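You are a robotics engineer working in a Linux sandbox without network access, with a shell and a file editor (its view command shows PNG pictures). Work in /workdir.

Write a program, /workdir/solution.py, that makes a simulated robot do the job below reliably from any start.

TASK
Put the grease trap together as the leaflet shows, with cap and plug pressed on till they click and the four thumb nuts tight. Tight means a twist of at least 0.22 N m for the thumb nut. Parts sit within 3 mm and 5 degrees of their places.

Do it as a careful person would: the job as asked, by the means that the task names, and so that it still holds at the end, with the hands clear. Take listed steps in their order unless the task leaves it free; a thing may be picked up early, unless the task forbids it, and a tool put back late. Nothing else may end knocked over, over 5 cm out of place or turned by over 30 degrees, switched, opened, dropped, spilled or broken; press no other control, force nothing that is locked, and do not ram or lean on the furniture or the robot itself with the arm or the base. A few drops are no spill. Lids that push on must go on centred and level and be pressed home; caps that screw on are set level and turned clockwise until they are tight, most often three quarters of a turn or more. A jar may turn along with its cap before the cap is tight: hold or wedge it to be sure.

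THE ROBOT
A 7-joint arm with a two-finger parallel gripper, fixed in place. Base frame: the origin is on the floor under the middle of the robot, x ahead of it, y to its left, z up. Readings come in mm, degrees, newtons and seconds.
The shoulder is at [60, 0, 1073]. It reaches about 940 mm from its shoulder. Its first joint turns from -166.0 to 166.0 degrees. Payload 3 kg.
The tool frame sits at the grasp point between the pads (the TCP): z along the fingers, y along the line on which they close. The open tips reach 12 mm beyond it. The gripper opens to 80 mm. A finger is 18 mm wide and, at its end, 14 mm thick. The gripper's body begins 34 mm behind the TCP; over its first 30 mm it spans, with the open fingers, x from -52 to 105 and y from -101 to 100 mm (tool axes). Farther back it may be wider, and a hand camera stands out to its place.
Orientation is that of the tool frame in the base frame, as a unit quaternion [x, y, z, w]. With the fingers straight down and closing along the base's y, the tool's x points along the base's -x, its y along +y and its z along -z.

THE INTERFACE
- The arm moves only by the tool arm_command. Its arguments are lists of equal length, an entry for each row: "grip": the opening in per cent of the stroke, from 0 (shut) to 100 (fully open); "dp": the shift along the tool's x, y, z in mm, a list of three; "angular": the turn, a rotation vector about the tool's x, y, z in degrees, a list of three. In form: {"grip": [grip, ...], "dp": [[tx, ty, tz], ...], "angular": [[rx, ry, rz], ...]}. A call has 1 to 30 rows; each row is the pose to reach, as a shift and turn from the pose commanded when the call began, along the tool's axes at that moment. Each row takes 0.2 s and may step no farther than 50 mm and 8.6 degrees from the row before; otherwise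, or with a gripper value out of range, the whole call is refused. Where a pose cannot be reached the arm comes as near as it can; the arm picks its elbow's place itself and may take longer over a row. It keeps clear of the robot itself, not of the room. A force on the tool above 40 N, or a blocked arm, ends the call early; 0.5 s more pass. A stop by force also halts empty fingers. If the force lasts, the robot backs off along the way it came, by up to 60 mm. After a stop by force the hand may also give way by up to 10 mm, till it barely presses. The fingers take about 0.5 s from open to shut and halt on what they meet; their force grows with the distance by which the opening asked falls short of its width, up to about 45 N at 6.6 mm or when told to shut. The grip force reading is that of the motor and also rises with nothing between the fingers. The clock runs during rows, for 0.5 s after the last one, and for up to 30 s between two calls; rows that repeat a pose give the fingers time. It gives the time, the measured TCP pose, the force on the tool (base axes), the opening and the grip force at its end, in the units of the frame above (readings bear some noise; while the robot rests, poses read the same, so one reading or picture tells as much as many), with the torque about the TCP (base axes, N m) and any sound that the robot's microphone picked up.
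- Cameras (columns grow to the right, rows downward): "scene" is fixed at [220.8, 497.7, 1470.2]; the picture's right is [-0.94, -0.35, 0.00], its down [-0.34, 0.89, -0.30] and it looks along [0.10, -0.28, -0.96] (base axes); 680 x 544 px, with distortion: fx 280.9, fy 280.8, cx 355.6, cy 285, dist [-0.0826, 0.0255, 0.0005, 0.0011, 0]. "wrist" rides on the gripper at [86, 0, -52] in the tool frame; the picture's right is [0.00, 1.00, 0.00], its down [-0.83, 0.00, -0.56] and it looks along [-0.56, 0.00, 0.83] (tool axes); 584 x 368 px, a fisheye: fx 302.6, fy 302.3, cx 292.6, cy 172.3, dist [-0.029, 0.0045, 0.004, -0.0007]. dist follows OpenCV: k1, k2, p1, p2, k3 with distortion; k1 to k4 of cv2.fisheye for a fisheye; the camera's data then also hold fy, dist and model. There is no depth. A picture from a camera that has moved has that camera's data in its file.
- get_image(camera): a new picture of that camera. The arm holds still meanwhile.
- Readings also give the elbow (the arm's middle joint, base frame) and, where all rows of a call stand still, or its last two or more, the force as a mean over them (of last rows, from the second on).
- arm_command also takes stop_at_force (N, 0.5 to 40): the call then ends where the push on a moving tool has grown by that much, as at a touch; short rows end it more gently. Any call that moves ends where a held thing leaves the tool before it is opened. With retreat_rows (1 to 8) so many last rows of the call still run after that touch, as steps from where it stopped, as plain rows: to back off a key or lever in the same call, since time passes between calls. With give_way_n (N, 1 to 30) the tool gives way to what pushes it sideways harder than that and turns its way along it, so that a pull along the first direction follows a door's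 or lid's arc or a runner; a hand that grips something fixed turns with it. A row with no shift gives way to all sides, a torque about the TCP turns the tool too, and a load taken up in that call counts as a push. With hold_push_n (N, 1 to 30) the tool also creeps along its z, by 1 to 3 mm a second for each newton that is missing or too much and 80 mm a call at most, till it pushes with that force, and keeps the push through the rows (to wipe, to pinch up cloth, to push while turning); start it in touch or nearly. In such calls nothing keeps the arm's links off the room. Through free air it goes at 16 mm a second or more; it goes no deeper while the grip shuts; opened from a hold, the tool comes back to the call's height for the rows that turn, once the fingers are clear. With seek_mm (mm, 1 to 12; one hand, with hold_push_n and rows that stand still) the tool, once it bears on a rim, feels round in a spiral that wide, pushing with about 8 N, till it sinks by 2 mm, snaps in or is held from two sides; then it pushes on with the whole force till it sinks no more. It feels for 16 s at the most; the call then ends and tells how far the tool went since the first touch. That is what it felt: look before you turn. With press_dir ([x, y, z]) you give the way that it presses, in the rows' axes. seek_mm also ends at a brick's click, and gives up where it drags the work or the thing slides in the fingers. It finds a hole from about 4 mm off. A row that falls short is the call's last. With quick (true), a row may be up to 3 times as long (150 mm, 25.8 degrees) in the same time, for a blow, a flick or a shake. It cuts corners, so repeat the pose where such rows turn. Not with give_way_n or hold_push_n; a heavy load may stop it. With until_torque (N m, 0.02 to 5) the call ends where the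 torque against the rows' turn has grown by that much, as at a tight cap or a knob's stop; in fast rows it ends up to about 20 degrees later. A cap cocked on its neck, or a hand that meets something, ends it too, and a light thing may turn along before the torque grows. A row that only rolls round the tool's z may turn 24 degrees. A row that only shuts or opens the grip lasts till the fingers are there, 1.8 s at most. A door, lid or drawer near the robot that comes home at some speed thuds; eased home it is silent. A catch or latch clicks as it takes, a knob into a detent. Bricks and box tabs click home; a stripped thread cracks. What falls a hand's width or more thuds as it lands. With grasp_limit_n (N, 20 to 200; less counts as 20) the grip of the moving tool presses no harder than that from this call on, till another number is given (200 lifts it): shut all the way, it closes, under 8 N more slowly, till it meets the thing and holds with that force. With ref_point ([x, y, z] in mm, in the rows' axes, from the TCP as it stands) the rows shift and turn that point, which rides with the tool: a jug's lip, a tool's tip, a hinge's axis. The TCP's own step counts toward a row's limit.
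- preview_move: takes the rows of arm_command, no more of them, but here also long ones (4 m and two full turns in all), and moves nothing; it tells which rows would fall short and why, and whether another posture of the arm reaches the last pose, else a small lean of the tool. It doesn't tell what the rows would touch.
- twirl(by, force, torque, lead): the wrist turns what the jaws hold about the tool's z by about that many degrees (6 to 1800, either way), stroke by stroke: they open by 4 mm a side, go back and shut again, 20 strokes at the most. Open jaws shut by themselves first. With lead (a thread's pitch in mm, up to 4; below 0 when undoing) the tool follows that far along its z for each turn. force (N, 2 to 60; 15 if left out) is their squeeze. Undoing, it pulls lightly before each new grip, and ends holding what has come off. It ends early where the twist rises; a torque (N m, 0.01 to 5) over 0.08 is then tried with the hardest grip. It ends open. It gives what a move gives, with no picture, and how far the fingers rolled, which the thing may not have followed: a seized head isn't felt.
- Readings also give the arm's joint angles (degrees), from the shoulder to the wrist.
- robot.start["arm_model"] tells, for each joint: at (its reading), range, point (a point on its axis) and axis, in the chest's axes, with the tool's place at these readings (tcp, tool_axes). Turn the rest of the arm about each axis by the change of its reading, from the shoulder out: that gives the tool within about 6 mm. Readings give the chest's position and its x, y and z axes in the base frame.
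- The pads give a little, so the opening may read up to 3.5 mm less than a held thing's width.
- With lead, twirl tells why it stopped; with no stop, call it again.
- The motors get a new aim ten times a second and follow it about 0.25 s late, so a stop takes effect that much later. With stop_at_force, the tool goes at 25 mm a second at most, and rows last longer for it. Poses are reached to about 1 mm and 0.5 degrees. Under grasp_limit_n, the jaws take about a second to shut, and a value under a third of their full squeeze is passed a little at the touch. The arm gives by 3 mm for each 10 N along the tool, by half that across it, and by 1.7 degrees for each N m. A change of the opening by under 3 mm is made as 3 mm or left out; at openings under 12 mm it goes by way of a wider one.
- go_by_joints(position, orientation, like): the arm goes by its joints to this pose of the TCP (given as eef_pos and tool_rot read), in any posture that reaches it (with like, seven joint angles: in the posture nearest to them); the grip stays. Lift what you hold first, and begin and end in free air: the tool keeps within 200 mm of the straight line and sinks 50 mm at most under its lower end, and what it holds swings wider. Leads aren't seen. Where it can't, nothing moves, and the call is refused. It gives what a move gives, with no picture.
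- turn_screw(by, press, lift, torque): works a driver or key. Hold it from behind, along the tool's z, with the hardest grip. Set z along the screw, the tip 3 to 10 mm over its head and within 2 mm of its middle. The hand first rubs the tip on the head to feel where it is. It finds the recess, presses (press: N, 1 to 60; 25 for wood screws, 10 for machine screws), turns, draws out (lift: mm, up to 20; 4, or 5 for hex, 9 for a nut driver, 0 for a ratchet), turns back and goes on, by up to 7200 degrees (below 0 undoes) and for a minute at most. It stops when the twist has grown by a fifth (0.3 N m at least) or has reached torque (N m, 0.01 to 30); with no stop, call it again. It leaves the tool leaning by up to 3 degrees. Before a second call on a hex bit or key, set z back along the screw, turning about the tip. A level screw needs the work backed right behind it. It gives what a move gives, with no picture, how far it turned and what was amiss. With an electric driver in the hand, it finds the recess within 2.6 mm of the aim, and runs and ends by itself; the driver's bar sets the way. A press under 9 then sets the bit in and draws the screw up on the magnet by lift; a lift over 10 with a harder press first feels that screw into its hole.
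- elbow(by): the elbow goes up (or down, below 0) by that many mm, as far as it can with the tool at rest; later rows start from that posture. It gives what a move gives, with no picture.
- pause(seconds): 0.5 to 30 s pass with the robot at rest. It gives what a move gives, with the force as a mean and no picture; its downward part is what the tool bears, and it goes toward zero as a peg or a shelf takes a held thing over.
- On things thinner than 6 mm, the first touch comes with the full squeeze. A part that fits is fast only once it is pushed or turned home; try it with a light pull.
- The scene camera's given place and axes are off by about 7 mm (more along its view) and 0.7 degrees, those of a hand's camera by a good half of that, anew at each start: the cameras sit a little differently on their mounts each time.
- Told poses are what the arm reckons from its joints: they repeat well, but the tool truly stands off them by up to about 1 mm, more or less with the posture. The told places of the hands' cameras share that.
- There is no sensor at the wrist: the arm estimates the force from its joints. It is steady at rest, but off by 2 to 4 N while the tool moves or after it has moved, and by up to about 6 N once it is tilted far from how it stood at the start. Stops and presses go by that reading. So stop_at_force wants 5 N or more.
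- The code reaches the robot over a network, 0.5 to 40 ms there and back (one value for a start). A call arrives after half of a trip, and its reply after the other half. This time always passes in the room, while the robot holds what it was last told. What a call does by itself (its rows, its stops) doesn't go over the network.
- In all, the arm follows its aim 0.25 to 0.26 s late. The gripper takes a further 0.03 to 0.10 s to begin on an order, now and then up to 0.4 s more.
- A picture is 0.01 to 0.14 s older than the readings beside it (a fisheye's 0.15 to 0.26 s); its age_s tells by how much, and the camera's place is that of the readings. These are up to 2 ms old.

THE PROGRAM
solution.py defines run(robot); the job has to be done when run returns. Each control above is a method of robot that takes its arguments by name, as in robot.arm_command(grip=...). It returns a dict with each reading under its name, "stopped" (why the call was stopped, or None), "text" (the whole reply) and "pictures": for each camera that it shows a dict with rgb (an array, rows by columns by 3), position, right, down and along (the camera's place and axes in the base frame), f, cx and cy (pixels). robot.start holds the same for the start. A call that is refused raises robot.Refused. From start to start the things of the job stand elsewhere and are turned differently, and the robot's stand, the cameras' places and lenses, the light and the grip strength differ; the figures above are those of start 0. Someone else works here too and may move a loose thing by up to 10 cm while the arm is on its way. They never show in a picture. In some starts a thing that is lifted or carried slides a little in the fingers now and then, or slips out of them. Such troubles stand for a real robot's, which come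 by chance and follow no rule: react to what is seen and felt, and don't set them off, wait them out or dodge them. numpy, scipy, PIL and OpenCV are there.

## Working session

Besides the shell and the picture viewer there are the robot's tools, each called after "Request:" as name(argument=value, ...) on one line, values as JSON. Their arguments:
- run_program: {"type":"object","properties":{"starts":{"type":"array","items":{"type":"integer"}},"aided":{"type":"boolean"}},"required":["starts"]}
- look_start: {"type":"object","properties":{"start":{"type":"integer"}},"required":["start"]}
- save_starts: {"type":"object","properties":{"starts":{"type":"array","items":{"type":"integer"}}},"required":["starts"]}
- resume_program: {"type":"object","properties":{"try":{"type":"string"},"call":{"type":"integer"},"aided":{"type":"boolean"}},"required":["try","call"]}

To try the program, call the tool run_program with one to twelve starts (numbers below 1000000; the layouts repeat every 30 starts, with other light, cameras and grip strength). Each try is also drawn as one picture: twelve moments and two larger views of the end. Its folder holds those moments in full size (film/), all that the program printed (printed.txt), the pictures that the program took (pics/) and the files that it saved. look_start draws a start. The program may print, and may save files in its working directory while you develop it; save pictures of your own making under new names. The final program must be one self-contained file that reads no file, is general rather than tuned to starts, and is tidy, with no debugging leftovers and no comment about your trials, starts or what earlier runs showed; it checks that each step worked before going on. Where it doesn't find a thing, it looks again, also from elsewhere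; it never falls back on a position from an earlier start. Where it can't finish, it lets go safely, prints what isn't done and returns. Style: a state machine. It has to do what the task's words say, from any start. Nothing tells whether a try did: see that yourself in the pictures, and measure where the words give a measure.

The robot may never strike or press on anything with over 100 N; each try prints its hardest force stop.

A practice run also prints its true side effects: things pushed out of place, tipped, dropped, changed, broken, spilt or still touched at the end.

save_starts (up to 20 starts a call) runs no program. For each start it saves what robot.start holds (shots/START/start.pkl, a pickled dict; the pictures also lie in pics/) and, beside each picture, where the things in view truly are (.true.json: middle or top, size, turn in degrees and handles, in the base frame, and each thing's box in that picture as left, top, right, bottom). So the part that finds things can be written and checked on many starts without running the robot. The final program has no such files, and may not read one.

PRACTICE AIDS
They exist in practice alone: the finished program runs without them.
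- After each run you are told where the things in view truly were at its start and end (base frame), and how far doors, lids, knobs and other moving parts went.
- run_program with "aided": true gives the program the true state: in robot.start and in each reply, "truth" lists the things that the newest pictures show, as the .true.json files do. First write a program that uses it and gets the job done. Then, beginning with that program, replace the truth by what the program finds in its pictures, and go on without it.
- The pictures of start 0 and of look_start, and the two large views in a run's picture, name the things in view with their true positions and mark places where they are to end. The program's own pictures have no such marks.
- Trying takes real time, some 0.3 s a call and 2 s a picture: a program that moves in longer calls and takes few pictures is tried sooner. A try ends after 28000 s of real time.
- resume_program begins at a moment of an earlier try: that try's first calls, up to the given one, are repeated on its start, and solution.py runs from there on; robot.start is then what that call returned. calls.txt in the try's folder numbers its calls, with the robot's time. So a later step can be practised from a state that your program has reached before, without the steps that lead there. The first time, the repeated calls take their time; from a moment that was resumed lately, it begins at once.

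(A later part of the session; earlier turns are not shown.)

```bash
cd /workdir; grep -v "load \|seen" runs/017_start66/printed.txt | cut -c1-190 | sed 's/stopped in row.*push/STOP push/' | head -150
```

```text
[0s c1 0r] survey  
    look v001_survey [  -4.3  364.6 1080.8] spin -0 err [-0.1  0.2  0.8] q3 13.2
    look v002_survey [ 186.7  347.8 1079.8] spin 0 err [ 0.2  0.1 -0.2] q3 0.4
    look v003_survey [ 343.2  237.9 1080.1] spin -0 err [-0.2  0.1  0.1] q3 -10.8
    look v004_survey [ 424.7   64.2 1080. ] spin 0 err [ 0.3 -0.   0. ] q3 -22.0
    look v005_survey [ 407.4 -126.7 1079.5] spin 0 err [-0.3 -0.2 -0.5] q3 -32.0
[13s c11 12r] calibrate  
    look v006_calibrate [ 510.6  420.7 1059.6] spin 95 err [-0.6  0.1 -0.4] q3 -23.5
    look v007_calibrate [ 420.9  499.8 1059.9] spin -96 err [-0.3 -0.2 -0.1] q3 -37.2
    look v008_calibrate [ 426.4  415.  1059.6] spin -0 err [-0.1 -0.3 -0.4] q3 -30.1
    look v009_calibrate [466.  460.3 965.1] spin -0 err [-0.2  0.   0.1] q3 -32.4
      fit calibrate [3.6 4.7 0.  0.  0.  0.5] sup 0.81 shown 0.91 [0.76, -1.73, 4.4, 0.11, 0.06, -0.4]
      fit calibrate [-0.1 -0.   0.   0.   0.  -0. ] sup 0.84 shown 0.92 [0.54, -1.86, 4.43, 0.08, 0.09, -0.36]
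      view sup 0.73
      view sup 0.83
      view sup 0.87
      view sup 0.80
[34s c21 33r] find screen plate 
      >> 47.6 [ 712.8  247.4 1039.6] [ 1.1  1.2 -0.8] open 80.0 ['out of reach, approached as far as the arm can: row 1']
    look v010_find [ 712.8  247.4 1039.6] spin -0 err [-0.5  0.  -0.4] q3 -35.2
[48s c24 40r] approach screen plate at [776.6 271.6 748. ] pitch 0 roll 0 off 0 slant 0 swerve 0 spin -70 room 6
    look v011_approach [776.3 271.9 928.7] spin -70 err [-0.3  0.3 -0.3] q3 -37.8
      fit approach [-1.4 -0.   0.   0.   0.   0.1] sup 0.94 shown 0.96
[59s c27 46r] take screen plate 
[70s c31 54r] bring screen plate held [  0.1   0.  130.5] open 4.0 F [ 0.4  0.3 -0.2]
    look v012_bring [ 427.2  492.  1065.7] spin -8 err [-0.3 -0.4  0.2] q3 -28.3
      truth held [ 0.6  0.7 68.8] 0 screen plate
      fit measure_held [ 0.8 -0.3 -1.3  0.1 -0.  -0.1] sup 0.98 shown 0.58
      fit track_trap [ 0.3  0.1  0.   0.   0.  -0. ] sup 0.95 shown 0.79
[74s c33 58r] insert screen plate 
[90s c37 74r] release screen plate over -1.2 F [0.1 0.5 3.6] xy [0.4 0.4]
[93s c40 76r] check screen plate sounds []
    look v013_check [ 409.7  467.8 1010.2] spin -0 err [-0.1 -0.3  0.2] q3 -24.8
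      fit track_trap [-0.3 -0.   0.   0.   0.   0. ] sup 0.84 shown 0.96
      fit in_place [0.1 0.2 1.1 0.  0.  0.1] sup 0.50 shown 1.00
[94s c42 78r] find weir plate 
      >> 99.0 [ 652.4  200.  1039.8] [-0.8  1.5  0.9] open 16.0 ['out of reach, approached as far as the arm can: row 1']
    look v014_find [ 652.4  200.  1039.8] spin 0 err [-0.5  0.3 -0.2] q3 -19.7
[99s c45 82r] approach weir plate at [718.6 224.5 748. ] pitch 0 roll 0 off 0 slant 0 swerve 0 spin -68 room 6
    look v015_approach [718.2 224.1 928.8] spin -68 err [-0.4 -0.4 -0.2] q3 -24.5
      fit approach [ 1.3 -1.3  0.   0.   0.  -0. ] sup 1.00 shown 1.00
[110s c48 87r] take weir plate 
[121s c52 95r] bring weir plate held [  0.4   0.  130.9] open 4.0 F [ 0.8  0.5 -1.7]
    look v016_bring [ 464.8  455.  1065.6] spin -3 err [-0.3 -0.5 -0.3] q3 -5.8
      truth held [-0.3  0.6 69.3] 0 weir plate
      fit measure_held [ 0.  -0.2 -0.8  0.1  0.   0. ] sup 1.00 shown 0.58
      fit track_trap [ 0.5  0.   0.   0.   0.  -0. ] sup 0.91 shown 0.78
[125s c54 100r] insert weir plate 
[141s c58 115r] release weir plate over -0.9 F [1.3 1.4 0.4] xy [ 0.8 -0.1]
[144s c61 118r] check weir plate sounds []
    look v017_check [ 445.1  432.1 1010.1] spin -0 err [-0.1 -0.4  0.1] q3 -6.1
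      fit track_trap [-0.3 -0.   0.   0.   0.   0. ] sup 0.81 shown 1.00
      fit in_place [ 0.2 -0.3  1.2  0.   0.   0. ] sup 0.67 shown 1.00
[146s c63 120r] find scum plate 
    look v018_find [ 682.4  223.3 1039.3] spin 0 err [ 0.1 -0.2 -0.7] q3 -19.6
[149s c65 123r] approach scum plate at [747.9 247.3 748. ] pitch -4 roll 0 off 0 slant 0 swerve 0 spin -69 room 12
    look v019_approach [748.  247.5 928.3] spin -69 err [ 0.1  0.2 -0.7] q3 -24.4
      fit approach [ 0.4 -0.3  0.   0.   0.  -0.1] sup 0.86 shown 1.00
[160s c68 128r] take scum plate 
[171s c72 136r] bring scum plate held [ -8.9   0.  129.8] open 4.0 F [ 1.   0.6 -0.3]
    look v020_bring [ 501.9  418.8 1064.8] spin 1 err [ 0.4  0.  -0.3] q3 -8.3
      truth held [-1.   1.1 69.3] 0 scum plate
      fit measure_held [-0.5 -0.2 -0.9  0.  -0.1  0. ] sup 1.00 shown 0.58
      fit track_trap [ 0.  -0.2  0.   0.   0.  -0. ] sup 0.87 shown 0.85
[175s c74 142r] insert scum plate 
[191s c78 159r] release scum plate over -0.7 F [0.2 0.8 2.4] xy [0.7 0.2]
[194s c81 162r] check scum plate sounds []
    look v021_check [ 479.2  397.7 1009.8] spin -0 err [-0.3 -0.1 -0.2] q3 -9.4
      fit track_trap [-0.2 -0.   0.   0.   0.   0. ] sup 0.79 shown 1.00
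      fit in_place [ 0.3  0.1  0.9  0.   0.  -0.2] sup 0.65 shown 1.00
[195s c83 164r] find basket 
    look v022_find [ 527.2  179.2 1040.2] spin -0 err [-0.1  0.4  0.2] q3 -18.3
[198s c85 167r] approach basket at [592.9 201.9 740. ] pitch -4 roll 0 off 0 slant 0 swerve 0 spin -70 room 11
    look v023_approach [593.3 201.7 867.2] spin -70 err [ 0.4 -0.2  0.2] q3 -18.6
      fit approach [-0.   0.7  0.   0.   0.  -0.1] sup 0.95 shown 0.94
[209s c88 174r] take basket 
[220s c92 182r] bring basket held [-5.5  0.  77. ] open 11.6 F [ 1.9  1.2 -2.7]
    look v024_bring [ 395.   525.4 1012.1] spin -13 err [ 0.6  0.6 -0.1] q3 0.2
      truth held [-0.9  0.4 39.1] 0 strainer basket
      fit measure_held [-0.7 -0.3 -0.2 -0.1  0.4  0.3] sup 0.81 shown 0.47
      fit track_trap [-0.1  0.5  0.   0.   0.  -0. ] sup 0.88 shown 0.61
[224s c94 188r] insert basket 
[236s c97 200r] release basket over -0.1 F [-0.2  1.9  1.8] xy [ 0.3 -0.1]
[239s c100 202r] check basket sounds []
    look v025_check [ 378.7  500.2 1009.5] spin -0 err [ 0.1  0.2 -0.5] q3 3.4
      fit track_trap [ 0.7 -0.3  0.   0.   0.  -0. ] sup 0.85 shown 1.00
      fit in_place [ 0.5  0.4 -1.4  0.   0.  -0.2] sup 0.90 shown 1.00
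[240s c102 203r] find dip pipe 
    look v026_find [ 492.    83.7 1041.2] spin 0 err [-0.3 -0.   1.2] q3 -18.7
[244s c104 207r] approach dip pipe at [560.6  96.8 740. ] pitch 0 roll 0 off 0 slant 0 swerve 0 spin 10 room 12
    look v027_approach [560.2  96.4 910.8] spin 10 err [-0.4 -0.4  0.8] q3 -19.2
      fit approach [0.  0.1 0.  0.  0.  0. ] sup 0.99 shown 1.00
[254s c107 212r] take dip pipe 
[265s c111 219r] bring dip pipe held [  0.2   0.  120.8] open 35.2 F [ 0.7  1.5 -0.6]
    look v028_bring [ 530.7  389.5 1055.5] spin 70 err [-0.2  0.1 -0.3] q3 -6.2
      truth held [ 1.5  1.1 59.3] 1 dip pipe
      fit measure_held [ 0.8  0.8  2.   0.5 -1.3  0. ] sup 0.85 shown 0.70
      fit track_trap [-0.2 -1.1  0.   0.   0.   0.6] sup 0.93 shown 0.64
[270s c113 224r] insert dip pipe 
[287s c117 237r] release dip pipe over 18.6 F [2.6 1.6 4.7] xy [-0.3  0.1]
[290s c120 239r] press dip pipe 
[309s c126 252r] check dip pipe sounds []
    look v029_check [ 507.8  370.2 1010. ] spin 0 err [ 0.1 -0.   0. ] q3 -18.9
      fit track_trap [ 0.2  0.7  0.   0.   0.  -0.6] sup 0.78 shown 1.00
      fit in_place [-1.  -0.4  0.2  0.   0.   0. ] sup 0.86 shown 1.00
[312s c128 255r] find cap 
      >> 315.4 [ 581.1   52.6 1040.7] [0.4 2.4 0.2] open 14.0 ['out of reach, approached as far as the arm can: row 1']
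    look v030_find [ 581.1   52.6 1040.7] spin 0 err [0.2 0.4 0.7] q3 -32.2
[315s c131 258r] approach cap at [650.3  59.5 740. ] pitch 0 roll 0 off 0 slant 0 swerve 0 spin 10 room 12
    look v031_approach [650.3  59.5 819.3] spin 10 err [-0.   0.   0.3] q3 -26.6
      fit approach [-0.1  0.4  0.   0.   0.   0. ] sup 0.92 shown 1.00
[325s c134 263r] take cap 
[336s c138 268r] bring cap held [ 0.   0.  29.8] open 38.8 F [ 3.1 -0.9  0.1]
    look v032_bring [530.7 389.3 964.8] spin 75 err [0.  0.3 0. ] q3 -10.0
      truth held [ 0.   0.7 13. ] 0 pipe cap
      fit measure_held [ 0.6 -0.3  0.   0.   0.   0. ] sup 0.64 shown 0.78
      fit track_trap [-0.2  0.4  0.   0.   0.   0. ] sup 0.89 shown 0.53
[341s c140 272r] insert cap 
[348s c142 277r] release cap over 1.5 F [ 3.  -0.4  5.2] xy [0.3 0.7]
[351s c145 279r] press cap 
      >> 360.6 [532.1 390.6 896.3] [-4.5 -2.4 30.6] open 0.0 ['heard: snap']
[362s c149 287r] check cap sounds ['snap']
    look v033_check [ 508.   370.8 1009.9] spin 0 err [ 0.3  0.5 -0.1] q3 -23.0
      fit track_trap [-0.1 -0.4  0.   0.   0.   0. ] sup 0.82 shown 1.00
      fit in_place [-0.1  0.3  0.4  0.   0.   0. ] sup 0.97 shown 1.00
[364s c151 289r] find lid 
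    look v034_find [ 141.2  634.4 1040.2] spin -0 err [0.3 0.6 0.2] q3 -1.8
[368s c153 292r] approach lid at [150.8 703.8 740. ] pitch 0 roll 0 off 0 slant 0 swerve 0 spin -18 room 12
    look v035_approach [150.6 703.4 812.8] spin -18 err [-0.2 -0.4 -0.2] q3 -3.0
      fit approach [0.3 0.3 0.  0.  0.  0. ] sup 0.94 shown 0.50
[377s c156 297r] take lid 
[388s c160 305r] bring lid held [ 0.1  0.  22.9] open 16.0 F [ 1.6  0.4 -4.7]
    look v036_bring [460.5 460.  958.1] spin 86 err [0.5 0.7 0.2] q3 -3.3
      truth held [-0.5 -0.3 16.8] 0 trap lid
      fit measure_held [ 0.2  0.2  0.7 -0.1  0.2  0.2] sup 0.91 shown 0.14
[391s c162 310r] insert lid 
[396s c163 314r] release lid over 0.9 F [ 2.7  2.4 -2.8] xy [0.1 0.8]
[398s c166 316r] check lid sounds []
    look v037_check [ 439.7  436.2 1009.2] spin -0 err [-0.7 -0.4 -0.8] q3 -8.7
      fit in_place [ 0.   0.7  0.5  0.   0.  -0. ] sup 0.92 shown 0.82
[403s c168 319r] find plug 
    look v038_find [ 336.3  137.7 1040.2] spin -0 err [-0.5 -0.6  0.2] q3 -16.1
[406s c170 322r] approach plug at [399.8 169.9 740. ] pitch 0 roll 0 off 0 slant 0 swerve 0 spin 10 room 12
    look v039_approach [399.9 169.2 816.2] spin 10 err [ 0.1 -0.7  0.2] q3 -20.6
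      fit approach [-0.1 -0.2  0.   0.   0.   0. ] sup 0.86 shown 1.00
[415s c173 327r] take plug 
[426s c177 335r] bring plug held [-0.9  0.  26.2] open 36.8 F [ 1.7  1.4 -1. ]
    look v040_bring [396.9 520.3 960.9] spin 25 err [-0.7 -0.1 -0.3] q3 -13.4
      truth held [ 0.7  1.2 12.3] 0 sampling plug
      fit measure_held [ 0.4 -0.1  0.   0.   0.   0. ] sup 0.81 shown 0.72
```

View /workdir/runs/017_start66/film.png

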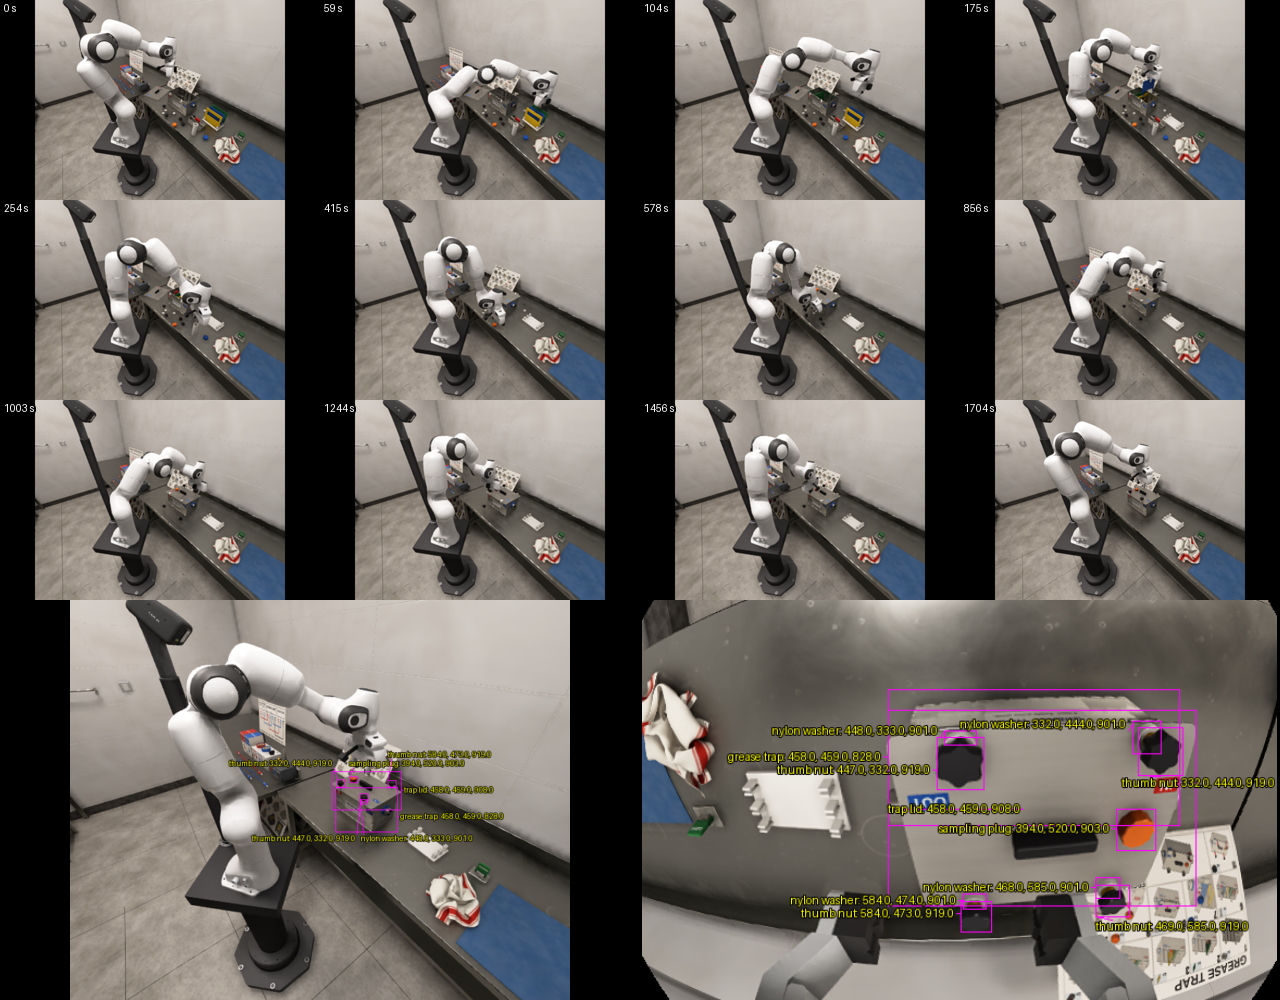

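```bash
cd /workdir && grep -v "load \|seen" runs/017_start66/printed.txt | cut -c1-190 | sed -n '151,$p'
```

```text
      fit track_trap [-0.8  1.5  0.   0.   0.   0. ] sup 0.88 shown 0.35
[430s c179 339r] insert plug 
[434s c180 343r] release plug over 3.2 F [0.6 1.3 3.8] xy [-0.  -0.6]
[437s c183 345r] press plug 
      >> 443.9 [398.1 522.7 927.7] [1.5 2.8 2. ] open 0.0 ['heard: snap']
[445s c187 356r] check plug sounds ['snap']
    look v041_check [ 382.2  497.9 1010. ] spin -0 err [0.4 0.3 0. ] q3 -14.1
      fit track_trap [ 0.2 -0.1  0.   0.   0.  -0.1] sup 0.99 shown 0.74
      fit in_place [ 0.1 -0.   0.8  0.   0.   0. ] sup 0.94 shown 1.00
[446s c189 358r] find washer 
    look v042_find [ 239.8  262.5 1040.4] spin -0 err [-0.6  1.1  0.4] q3 -11.3
[450s c191 361r] approach washer at [280.3 319.6 740. ] pitch 0 roll 0 off 0 slant 0 swerve 0 spin 40 room 12
    look v043_approach [279.5 319.6 803.9] spin 40 err [-0.8 -0.   0.2] q3 -17.8
      fit approach [0.4 0.2 0.  0.  0.  0. ] sup 0.80 shown 1.00
[460s c194 366r] take washer 
[470s c198 374r] bring washer held [ 0.   0.  14.4] open 24.0 F [ 2.   0.2 -1.3]
    look v044_bring [473.2 586.8 948.7] spin 10 err [ 0.1  0.3 -0.7] q3 -25.4
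      truth held [-0.3  1.2  4.7] 1 nylon washer
      fit measure_held [-0.2 -0.2  0.   0.   0.   0. ] sup 0.82 shown 0.68
      fit track_trap [-0.1  0.3  0.   0.   0.   0. ] sup 0.96 shown 0.24
[474s c200 380r] insert washer 
      >> 481.6 [472.5 585.9 911.6] [0.4 0.7 2.6] open 24.0 ['the tool went since the first touch: [-0.8, -0.4, -17.2]', 'stopped in row 5: it sank and bears again, or is held from two sides;
[482s c203 391r] release washer over 0.2 F [0.4 0.7 2.6] xy [ 0.1 -1.1]
[484s c206 393r] check washer sounds []
      >> 487.1 [ 456.4  562.1 1009.5] [2.  0.9 1.7] open 38.0 ['out of reach, approached as far as the arm can: row 1']
    look v045_check [ 456.4  562.1 1009.5] spin 0 err [ 0.5 -0.2 -0.5] q3 -11.1
      fit track_trap [ 0.7 -0.4  0.   0.   0.  -0.2] sup 0.92 shown 0.38
      fit in_place [ 0.  -0.4 -0.7  0.   0.   0. ] sup 0.63 shown 1.00
[487s c209 396r] find washer 
    look v046_find [ 260.3  306.8 1039.6] spin 0 err [ 0.3  0.2 -0.4] q3 -8.4
[490s c211 400r] approach washer at [298.4 365.4 740. ] pitch 0 roll 0 off 0 slant 0 swerve 0 spin 10 room 8
    look v047_approach [299.  365.8 803.8] spin 10 err [0.6 0.4 0.1] q3 -9.1
      fit approach [ 0.  -0.3  0.   0.   0.   0. ] sup 0.80 shown 1.00
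[500s c214 404r] take washer 
[510s c218 412r] bring washer held [ 0.2  0.  13.5] open 24.0 F [ 0.5  1.1 -0.9]
    look v048_bring [587.4 473.  948.7] spin 10 err [0.4 0.1 0.2] q3 -15.9
      truth held [-0.1  0.3  4.8] 0 nylon washer
      fit measure_held [ 0.1 -0.3  0.   0.   0.   0. ] sup 0.76 shown 0.68
      fit track_trap [-0.  -0.2  0.   0.   0.   0.1] sup 0.86 shown 0.27
[514s c220 416r] insert washer 
[519s c222 426r] release washer over 0.2 F [-0.2 -1.   2.7] xy [-0.3 -0.6]
[522s c225 429r] check washer sounds []
    look v049_check [ 564.7  453.1 1009.8] spin -0 err [ 0.3  0.2 -0.2] q3 -17.3
      fit track_trap [0.7 0.  0.  0.  0.  0.1] sup 0.80 shown 0.37
      fit in_place [ 0.3 -0.1  0.2  0.   0.   0. ] sup 0.62 shown 1.00
[524s c227 430r] find washer 
    look v050_find [ 637.9  368.2 1040.2] spin -0 err [-0.3 -0.9  0.2] q3 -20.3
[526s c229 433r] approach washer at [698.  406.3 740. ] pitch 0 roll 0 off 0 slant 0 swerve 0 spin 100 room 11
    look v051_approach [698.6 405.8 803.6] spin 100 err [ 0.6 -0.5 -0.1] q3 -3.1
      fit approach [0.4 0.5 0.  0.  0.  0. ] sup 0.79 shown 1.00
[538s c232 439r] take washer 
[548s c236 445r] bring washer held [-0.5  0.  13.9] open 24.8 F [2.  0.5 1.6]
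    look v052_bring [335.9 447.4 948.5] spin 10 err [ 0.6  1.2 -0.4] q3 -3.9
      truth held [-0.3  1.1  4.4] 0 nylon washer
      fit measure_held [ 0.1 -0.2  0.   0.   0.   0. ] sup 0.77 shown 0.68
      fit track_trap [-1.5  0.2  0.   0.   0.  -0.1] sup 0.94 shown 0.29
[552s c238 449r] insert washer 
      >> 560.7 [333.5 446.4 910.5] [2.6 0.9 3.7] open 24.8 ['the tool went since the first touch: [-1.6, -2.5, -17.8]', 'stopped in row 5: it sank and bears again, or is held from two sides;
[561s c241 464r] release washer over -0.4 F [2.6 0.9 3.7] xy [ 0.3 -1.3]
[564s c244 467r] check washer sounds []
    look v053_check [ 318.5  422.3 1009.9] spin -0 err [-0.4 -0.3 -0.1] q3 -2.2
      fit track_trap [ 0.2 -0.2  0.   0.   0.   0.1] sup 0.95 shown 0.92
      fit in_place [ 0.2 -0.4 -1.3  0.   0.   0. ] sup 0.77 shown 1.00
[565s c246 469r] find washer 
    look v054_find [ 337.9  279.8 1039.9] spin 0 err [ 0.1 -0.5 -0.1] q3 -8.1
[567s c248 473r] approach washer at [387.3 329.9 740. ] pitch 12 roll 0 off 0 slant 1 swerve 0 spin 0 room 7
    look v055_approach [381.2 324.1 805.3] spin 0 err [-0.1  0.2 -0. ] q3 -1.1
      fit approach [-0.3 -0.2  0.   0.   0.   0. ] sup 0.78 shown 1.00
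[578s c251 479r] take washer 
[589s c255 486r] bring washer held [ 3.6  0.  14.5] open 24.0 F [ 3.5  0.6 -0.1]
    look v056_bring [448.4 334.7 949.6] spin 10 err [ 0.2 -0.4 -0.3] q3 -15.7
      truth held [0.5 0.5 4.3] 0 nylon washer
      fit measure_held [1.2 0.2 0.  0.  0.  0. ] sup 0.60 shown 0.68
      fit track_trap [ 0.5 -0.3  0.   0.   0.   0. ] sup 0.73 shown 0.70
[591s c257 489r] insert washer 
[595s c258 496r] release washer over -0.0 F [1.1 0.  2.9] xy [ 0.4 -0.3]
[597s c261 500r] check washer sounds []
    look v057_check [ 425.3  314.9 1010.2] spin -0 err [-0.1  0.3  0.2] q3 -13.3
      fit track_trap [-0.3 -0.   0.   0.   0.  -0.1] sup 0.94 shown 0.86
      fit in_place [ 0.6  0.1 -0.5  0.   0.   0. ] sup 0.68 shown 1.00
[599s c263 502r] find thumb nut 
    look v058_find [ 270.7  228.9 1040.1] spin -0 err [-0.4  0.9  0.1] q3 -7.9
[603s c265 508r] approach thumb nut at [317.9 279.7 740. ] pitch 0 roll 0 off 0 slant 0 swerve 0 spin 10 room 12
    look v059_approach [317.7 280.3 812.6] spin 10 err [-0.2  0.6 -0.4] q3 -9.7
      fit approach [-0.1  0.2  0.   0.   0.  -0.6] sup 0.74 shown 1.00
[614s c268 513r] take thumb nut 
[624s c272 520r] bring thumb nut held [ 0.3  0.  22.8] open 34.8 F [ 0.9  0.5 -0.2]
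    look v060_bring [473.  586.4 957.8] spin 185 err [0.1 0.6 0. ] q3 -3.9
      truth held [ 0.3 -1.2 13. ] 0 thumb nut
      fit measure_held [ 0.  -0.5  0.   0.   0.   2.5] sup 0.42 shown 0.59
      fit track_trap [-0.2 -0.3  0.   0.   0.   0. ] sup 0.81 shown 0.37
[632s c275 527r] insert thumb nut 
[634s c276 531r] screw thumb nut over 8.5 F [-1.5 -0.1  1.8] xy [0.4 0.2]
      >> 791.5 [473.1 586.5 929.5] [-0.4 -1.2  2.7] open 34.0 ['stopped in row 3: the torque grew by the amount asked; the commanded pose is now the measured one']
[794s c330 921r] release thumb nut over 0.6 F [1.8 0.7 1.6] xy [-0.1  0.3]
[797s c333 927r] check thumb nut sounds []
      >> 800.5 [ 455.6  561.5 1010. ] [2.3 1.5 0.6] open 48.0 ['out of reach, approached as far as the arm can: row 1']
    look v061_check [ 455.6  561.5 1010. ] spin 0 err [ 0.2 -0.   0. ] q3 -26.1
      fit track_trap [-0.   0.9  0.   0.   0.   0.1] sup 0.91 shown 0.38
      fit in_place [ 0.8 -0.4 -0.2  0.   0.   0.1] sup 0.84 shown 1.00
[800s c336 929r] find thumb nut 
      >> 807.6 [ 413.5  157.1 1039.6] [ 1.1 -0.5  0. ] open 48.0 ['out of reach, approached as far as the arm can: row 1']
    look v062_find [ 413.5  157.1 1039.6] spin 0 err [ 2.8 -0.6 -0.4] q3 -7.8
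[808s c339 937r] approach thumb nut at [475. 186. 740.] pitch 0 roll 0 off 0 slant 0 swerve 0 spin 30 room 10
    look v063_approach [476.8 186.4 812.2] spin 31 err [ 1.8  0.4 -0.8] q3 -9.2
      fit approach [-0.1 -0.3  0.   0.   0.   0.7] sup 0.51 shown 1.00
[819s c342 943r] take thumb nut 
[830s c346 950r] bring thumb nut held [ 1.2  0.  22.8] open 34.4 F [ 1.6 -0.4  0.1]
    look v064_bring [586.1 474.  958. ] spin 185 err [0.5 1.  0.2] q3 7.3
      fit measure_held [ 1.2 -1.2  0.   0.   0.  -5.7] sup 0.55 shown 0.50
      fit track_trap [ 0.3 -0.9  0.   0.   0.  -0. ] sup 0.57 shown 0.49
    look v065_bring [ 415.9  407.5 1059.8] spin 1 err [ 1.2 -0.5 -0.2] q3 -2.9
      fit track_trap [ 0.1 -0.   0.   0.   0.   0. ] sup 0.93 shown 0.83
[845s c352 964r] insert thumb nut 
[856s c355 974r] screw thumb nut over 7.9 F [0.9 0.9 1.8] xy [0.7 1.3]
      >> 1015.1 [588.4 474.1 929.7] [2.5 1.3 0.5] open 34.0 ['stopped in row 6: the torque grew by the amount asked; the commanded pose is now the measured one']
[1019s c410 1446r] release thumb nut over 0.9 F [-0.4 -1.6  2.5] xy [0.7 0.5]
[1022s c413 1451r] check thumb nut sounds []
    look v066_check [ 564.7  453.5 1009.7] spin 0 err [ 0.6 -0.5 -0.3] q3 -24.0
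      fit track_trap [0.4 0.5 0.  0.  0.  0.3] sup 0.79 shown 0.40
      fit in_place [ 0.5 -0.5 -0.7  0.   0.   1.1] sup 0.57 shown 1.00
[1024s c415 1453r] find thumb nut 
      >> 1032.1 [ 394.4  208.5 1040.2] [ 2.5 -0.1 -0.6] open 48.0 ['out of reach, approached as far as the arm can: row 1']
    look v067_find [ 394.4  208.5 1040.2] spin 1 err [ 2.5 -1.5  0.2] q3 -14.4
[1032s c418 1464r] approach thumb nut at [452.1 247.7 740. ] pitch 8 roll 0 off 0 slant 1 swerve 0 spin 10 room 12
    look v068_approach [450.  242.9 812.8] spin 11 err [ 2.  -1.  -0.2] q3 -9.1
      fit approach [-0.3 -0.1  0.   0.   0.   2.3] sup 0.72 shown 1.00
[1044s c421 1470r] take thumb nut 
[1055s c425 1477r] bring thumb nut held [ 3.8  0.  22.6] open 34.4 F [ 1.4  0.1 -0.8]
    look v069_bring [335.2 443.8 958.2] spin 185 err [-0.  -2.6  0.3] q3 -15.2
      truth held [ 0.5 -0.3 13.7] 0 thumb nut
      fit measure_held [-0.7 -0.1  0.   0.   0.  -9.9] sup 0.36 shown 0.55
[1064s c428 1486r] set_down thumb nut held [ 3.8  0.  22.6] open 34.4 F [2.6 2.2 0.6]
      >> 1094.5 [ 415.   408.7 1059.2] [ 1.4 -0.5  2. ] open 48.4 ['out of reach, approached as far as the arm can: row 1']
    look v070_set_down [ 415.   408.7 1059.2] spin 0 err [-0.3  0.6 -0.8] q3 -43.4
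      fit track_trap [ 0.1  0.   0.   0.   0.  -0. ] sup 0.92 shown 0.91
[1094s c439 1507r] find thumb nut 
      >> 1099.9 [ 580.7   52.9 1039.7] [0.1 0.1 0.7] open 48.4 ['out of reach, approached as far as the arm can: row 1']
    look v071_find [ 580.7   52.9 1039.7] spin 0 err [ 0.1  0.1 -0.3] q3 -65.3
[1100s c442 1512r] approach thumb nut at [653.2  60.6 740. ] pitch 0 roll 0 off 0 slant 0 swerve 0 spin 10 room 12
    look v072_approach [652.9  60.3 813.5] spin 10 err [-0.3 -0.3  0.5] q3 -40.7
      fit approach [0.1 0.1 0.  0.  0.  0.5] sup 0.66 shown 1.00
[1109s c445 1517r] take thumb nut 
[1120s c449 1525r] bring thumb nut held [-0.1  0.  23.1] open 34.4 F [-0.1  1.3 -0.8]
    look v073_bring [334.8 447.9 957.6] spin 185 err [-0.5  0.3 -0.5] q3 -10.4
      truth held [ 1.  -0.4 12.5] 0 thumb nut
      fit measure_held [ 0.2 -0.   0.   0.   0.   2.6] sup 0.62 shown 0.54
      fit track_trap [-1.  -0.9  0.   0.   0.  -0.1] sup 0.82 shown 0.51
[1130s c452 1534r] insert thumb nut 
      >> 1150.9 [333.9 446.5 938.8] [-10.4  -8.    8.1] open 34.0 ['the tool went since the first touch: [-0.6, -1.2, 0.0]']
[1152s c456 1603r] draw_out thumb nut over 9.7 F [-0.2  1.1 -0.2] xy [ 0.9 -1. ]
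    look v074_draw_out [ 414.9  409.3 1059.5] spin 0 err [ 1.1  0.8 -0.5] q3 -7.8
      truth held [-0.9  0.5 10.6] 0 thumb nut
      fit track_trap [ 0.1 -0.   0.   0.   0.   0. ] sup 0.94 shown 0.83
[1161s c460 1613r] bring thumb nut held [-0.1  0.  23.1] open 34.0 F [0.9 0.6 0.7]
    look v075_bring [335.  446.8 957.7] spin 185 err [ 0.8  0.6 -0.4] q3 3.7
      truth held [ 0.1 -1.  10.4] 0 thumb nut
      fit measure_held [-1.1 -1.1  0.   0.   0.   1.9] sup 0.23 shown 0.59
[1170s c463 1620r] set_down thumb nut held [-0.1  0.  23.1] open 34.0 F [0.1 0.7 1. ]
    look v076_set_down [ 413.6  409.  1058. ] spin -0 err [-0.3  1.2 -2. ] q3 -14.1
      fit track_trap [ 0. -0.  0.  0.  0. -0.] sup 0.94 shown 0.91
[1199s c473 1643r] find thumb nut 
      >> 1204.2 [ 579.6   53.8 1039.8] [1.5 2.3 0.6] open 48.0 ['out of reach, approached as far as the arm can: row 1']
    look v077_find [ 579.6   53.8 1039.8] spin -0 err [-1.   1.  -0.2] q3 -31.7
[1204s c476 1647r] approach thumb nut at [651.6  60.6 740. ] pitch 0 roll 0 off 0 slant 0 swerve 0 spin 10 room 12
    look v078_approach [651.2  60.7 813. ] spin 10 err [-0.4  0.1  0. ] q3 -22.7
      fit approach [-0.   0.1  0.   0.   0.  -0. ] sup 0.67 shown 1.00
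[1213s c479 1651r] take thumb nut 
[1224s c483 1658r] bring thumb nut held [-0.6  0.  23. ] open 34.0 F [2.9 1.1 0.5]
    look v079_bring [334.1 447.4 955.8] spin 185 err [-0.5  0.9 -2.2] q3 13.0
      truth held [ 0.2 -0.8 13.2] 0 thumb nut
      fit measure_held [0.5 0.2 0.  0.  0.  8.4] sup 0.64 shown 0.50
      fit track_trap [-1.  -0.4  0.   0.   0.   0.1] sup 0.88 shown 0.49
[1234s c486 1666r] insert thumb nut 
      >> 1236.3 [334.1 446.7 938.8] [1.5 1.7 2.5] open 34.0 ['stopped in row 10: the force on the tool passed its limit at 40 N (the readings are from after the stop); the commanded pose is 
      >> 1243.5 [334.  446.3 938.8] [0.7 0.7 2.7] open 34.0 ['the tool went since the first touch: [-0.1, -0.3, 0.0]', 'stopped in row 5: it sank and bears again, or is held from two sides; 
[1245s c490 1700r] draw_out thumb nut over 9.8 F [1.1 1.8 2.1] xy [0.6 0. ]
[1246s c491 1703r] set_down thumb nut held [-0.6  0.  23. ] open 34.0 F [ 1.9 -0.9 -0.9]
    look v080_set_down [ 414.   408.5 1059.7] spin -0 err [ 0.9  0.6 -0.3] q3 0.3
      fit track_trap [ 0.1  0.   0.   0.   0.  -0. ] sup 0.94 shown 0.91
[1275s c501 1724r] find thumb nut 
    look v081_find [ 580.7   53.1 1040.1] spin -0 err [0.1 0.3 0.1] q3 -18.8
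[1280s c503 1728r] approach thumb nut at [651.4  60.8 740. ] pitch 0 roll 0 off 0 slant 0 swerve 0 spin 10 room 12
    look v082_approach [650.8  60.8 812.7] spin 10 err [-0.6  0.  -0.3] q3 -12.7
      fit approach [ 0.1 -0.4  0.   0.   0.   0.7] sup 0.61 shown 1.00
[1289s c506 1732r] take thumb nut 
[1300s c510 1740r] bring thumb nut held [-0.4  0.  22.5] open 34.0 F [ 1.1 -0.5 -1.4]
    look v083_bring [334.6 446.7 957.4] spin 185 err [ 0.7  1.3 -0.1] q3 25.0
      truth held [ 0.4 -0.2 13.1] 1 thumb nut
      fit measure_held [-0.1 -0.   0.   0.   0.  10.3] sup 0.61 shown 0.50
      fit track_trap [-0.7 -0.6  0.   0.   0.  -0. ] sup 0.90 shown 0.49
[1309s c513 1749r] insert thumb nut 
[1312s c514 1754r] screw thumb nut over 8.8 F [3.3 0.5 1.1] xy [0.2 1.1]
      >> 1479.9 [334.3 444.2 929.2] [1.6 0.2 3.3] open 34.4 ['stopped in row 20: the torque grew by the amount asked; the commanded pose is now the measured one']
[1483s c568 2106r] release thumb nut over 0.7 F [ 1.3 -8.9  3.4] xy [1.4 0.3]
[1486s c571 2112r] check thumb nut sounds []
      >> 1490.6 [ 317.5  419.6 1009.9] [ 3.9  2.  -0.4] open 47.6 ['out of reach, approached as far as the arm can: row 1']
    look v084_check [ 317.5  419.6 1009.9] spin 1 err [ 0.4  0.1 -0.1] q3 25.4
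      fit track_trap [ 0.1  0.6  0.   0.   0.  -0.2] sup 0.98 shown 0.92
      fit in_place [ 0.6 -0.2 -0.5  0.   0.   0. ] sup 0.77 shown 1.00
[1491s c574 2115r] find thumb nut 
    look v085_find [ 245.7  354.3 1040. ] spin 1 err [ 1.3 -0.9  0. ] q3 23.7
[1492s c576 2118r] approach thumb nut at [277.2 417.7 740. ] pitch 8 roll 0 off 0 slant 1 swerve 0 spin -20 room 10
    look v086_approach [273.7 412.8 813. ] spin -19 err [ 0.7 -1.1  0. ] q3 20.3
      fit approach [-0.4  0.2  0.   0.   0.  -0.3] sup 0.46 shown 1.00
[1504s c579 2124r] take thumb nut 
[1514s c583 2130r] bring thumb nut held [ 2.9  0.  22.5] open 34.4 F [ 2.2 -0.6 -2.2]
    look v087_bring [448.9 335.5 957.6] spin 185 err [ 0.8  1.1 -0.1] q3 16.1
      truth held [ 0.7 -0.3 13.1] 0 thumb nut
      fit measure_held [ 0.1  0.   0.   0.   0.  -9.1] sup 0.62 shown 0.59
      fit track_trap [ 0.3 -1.3  0.   0.   0.   0.1] sup 0.78 shown 0.41
[1522s c586 2137r] insert thumb nut 
      >> 1533.3 [447.8 333.1 937. ] [2.6 2.8 0.2] open 34.0 ['the tool went since the first touch: [-0.9, -1.1, -1.1]', 'stopped in row 5: it sank and bears again, or is held from two sides;
[1533s c589 2165r] screw thumb nut over 8.3 F [2.6 2.8 0.2] xy [0.2 0.2]
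[1696s c646 2574r] release thumb nut over 0.4 F [-1.5 -3.1  3. ] xy [1.3 0.4]
[1700s c649 2583r] check thumb nut sounds []
    look v088_check [ 425.9  313.4 1009.7] spin 0 err [ 1.1 -0.1 -0.3] q3 15.0
      fit track_trap [0.6 0.8 0.  0.  0.  0.1] sup 0.85 shown 0.91
      fit in_place [-0.2 -0.5 -0.3  0.   0.  -2.6] sup 0.66 shown 1.00
[1703s c651 2586r] finish  
The grease trap is together.






























SUMMARY ['set_down:thumb nut', 'draw_out:thumb nut', 'set_down:thumb nut', 'draw_out:thumb nut', 'set_down:thumb nut'] left 0
```

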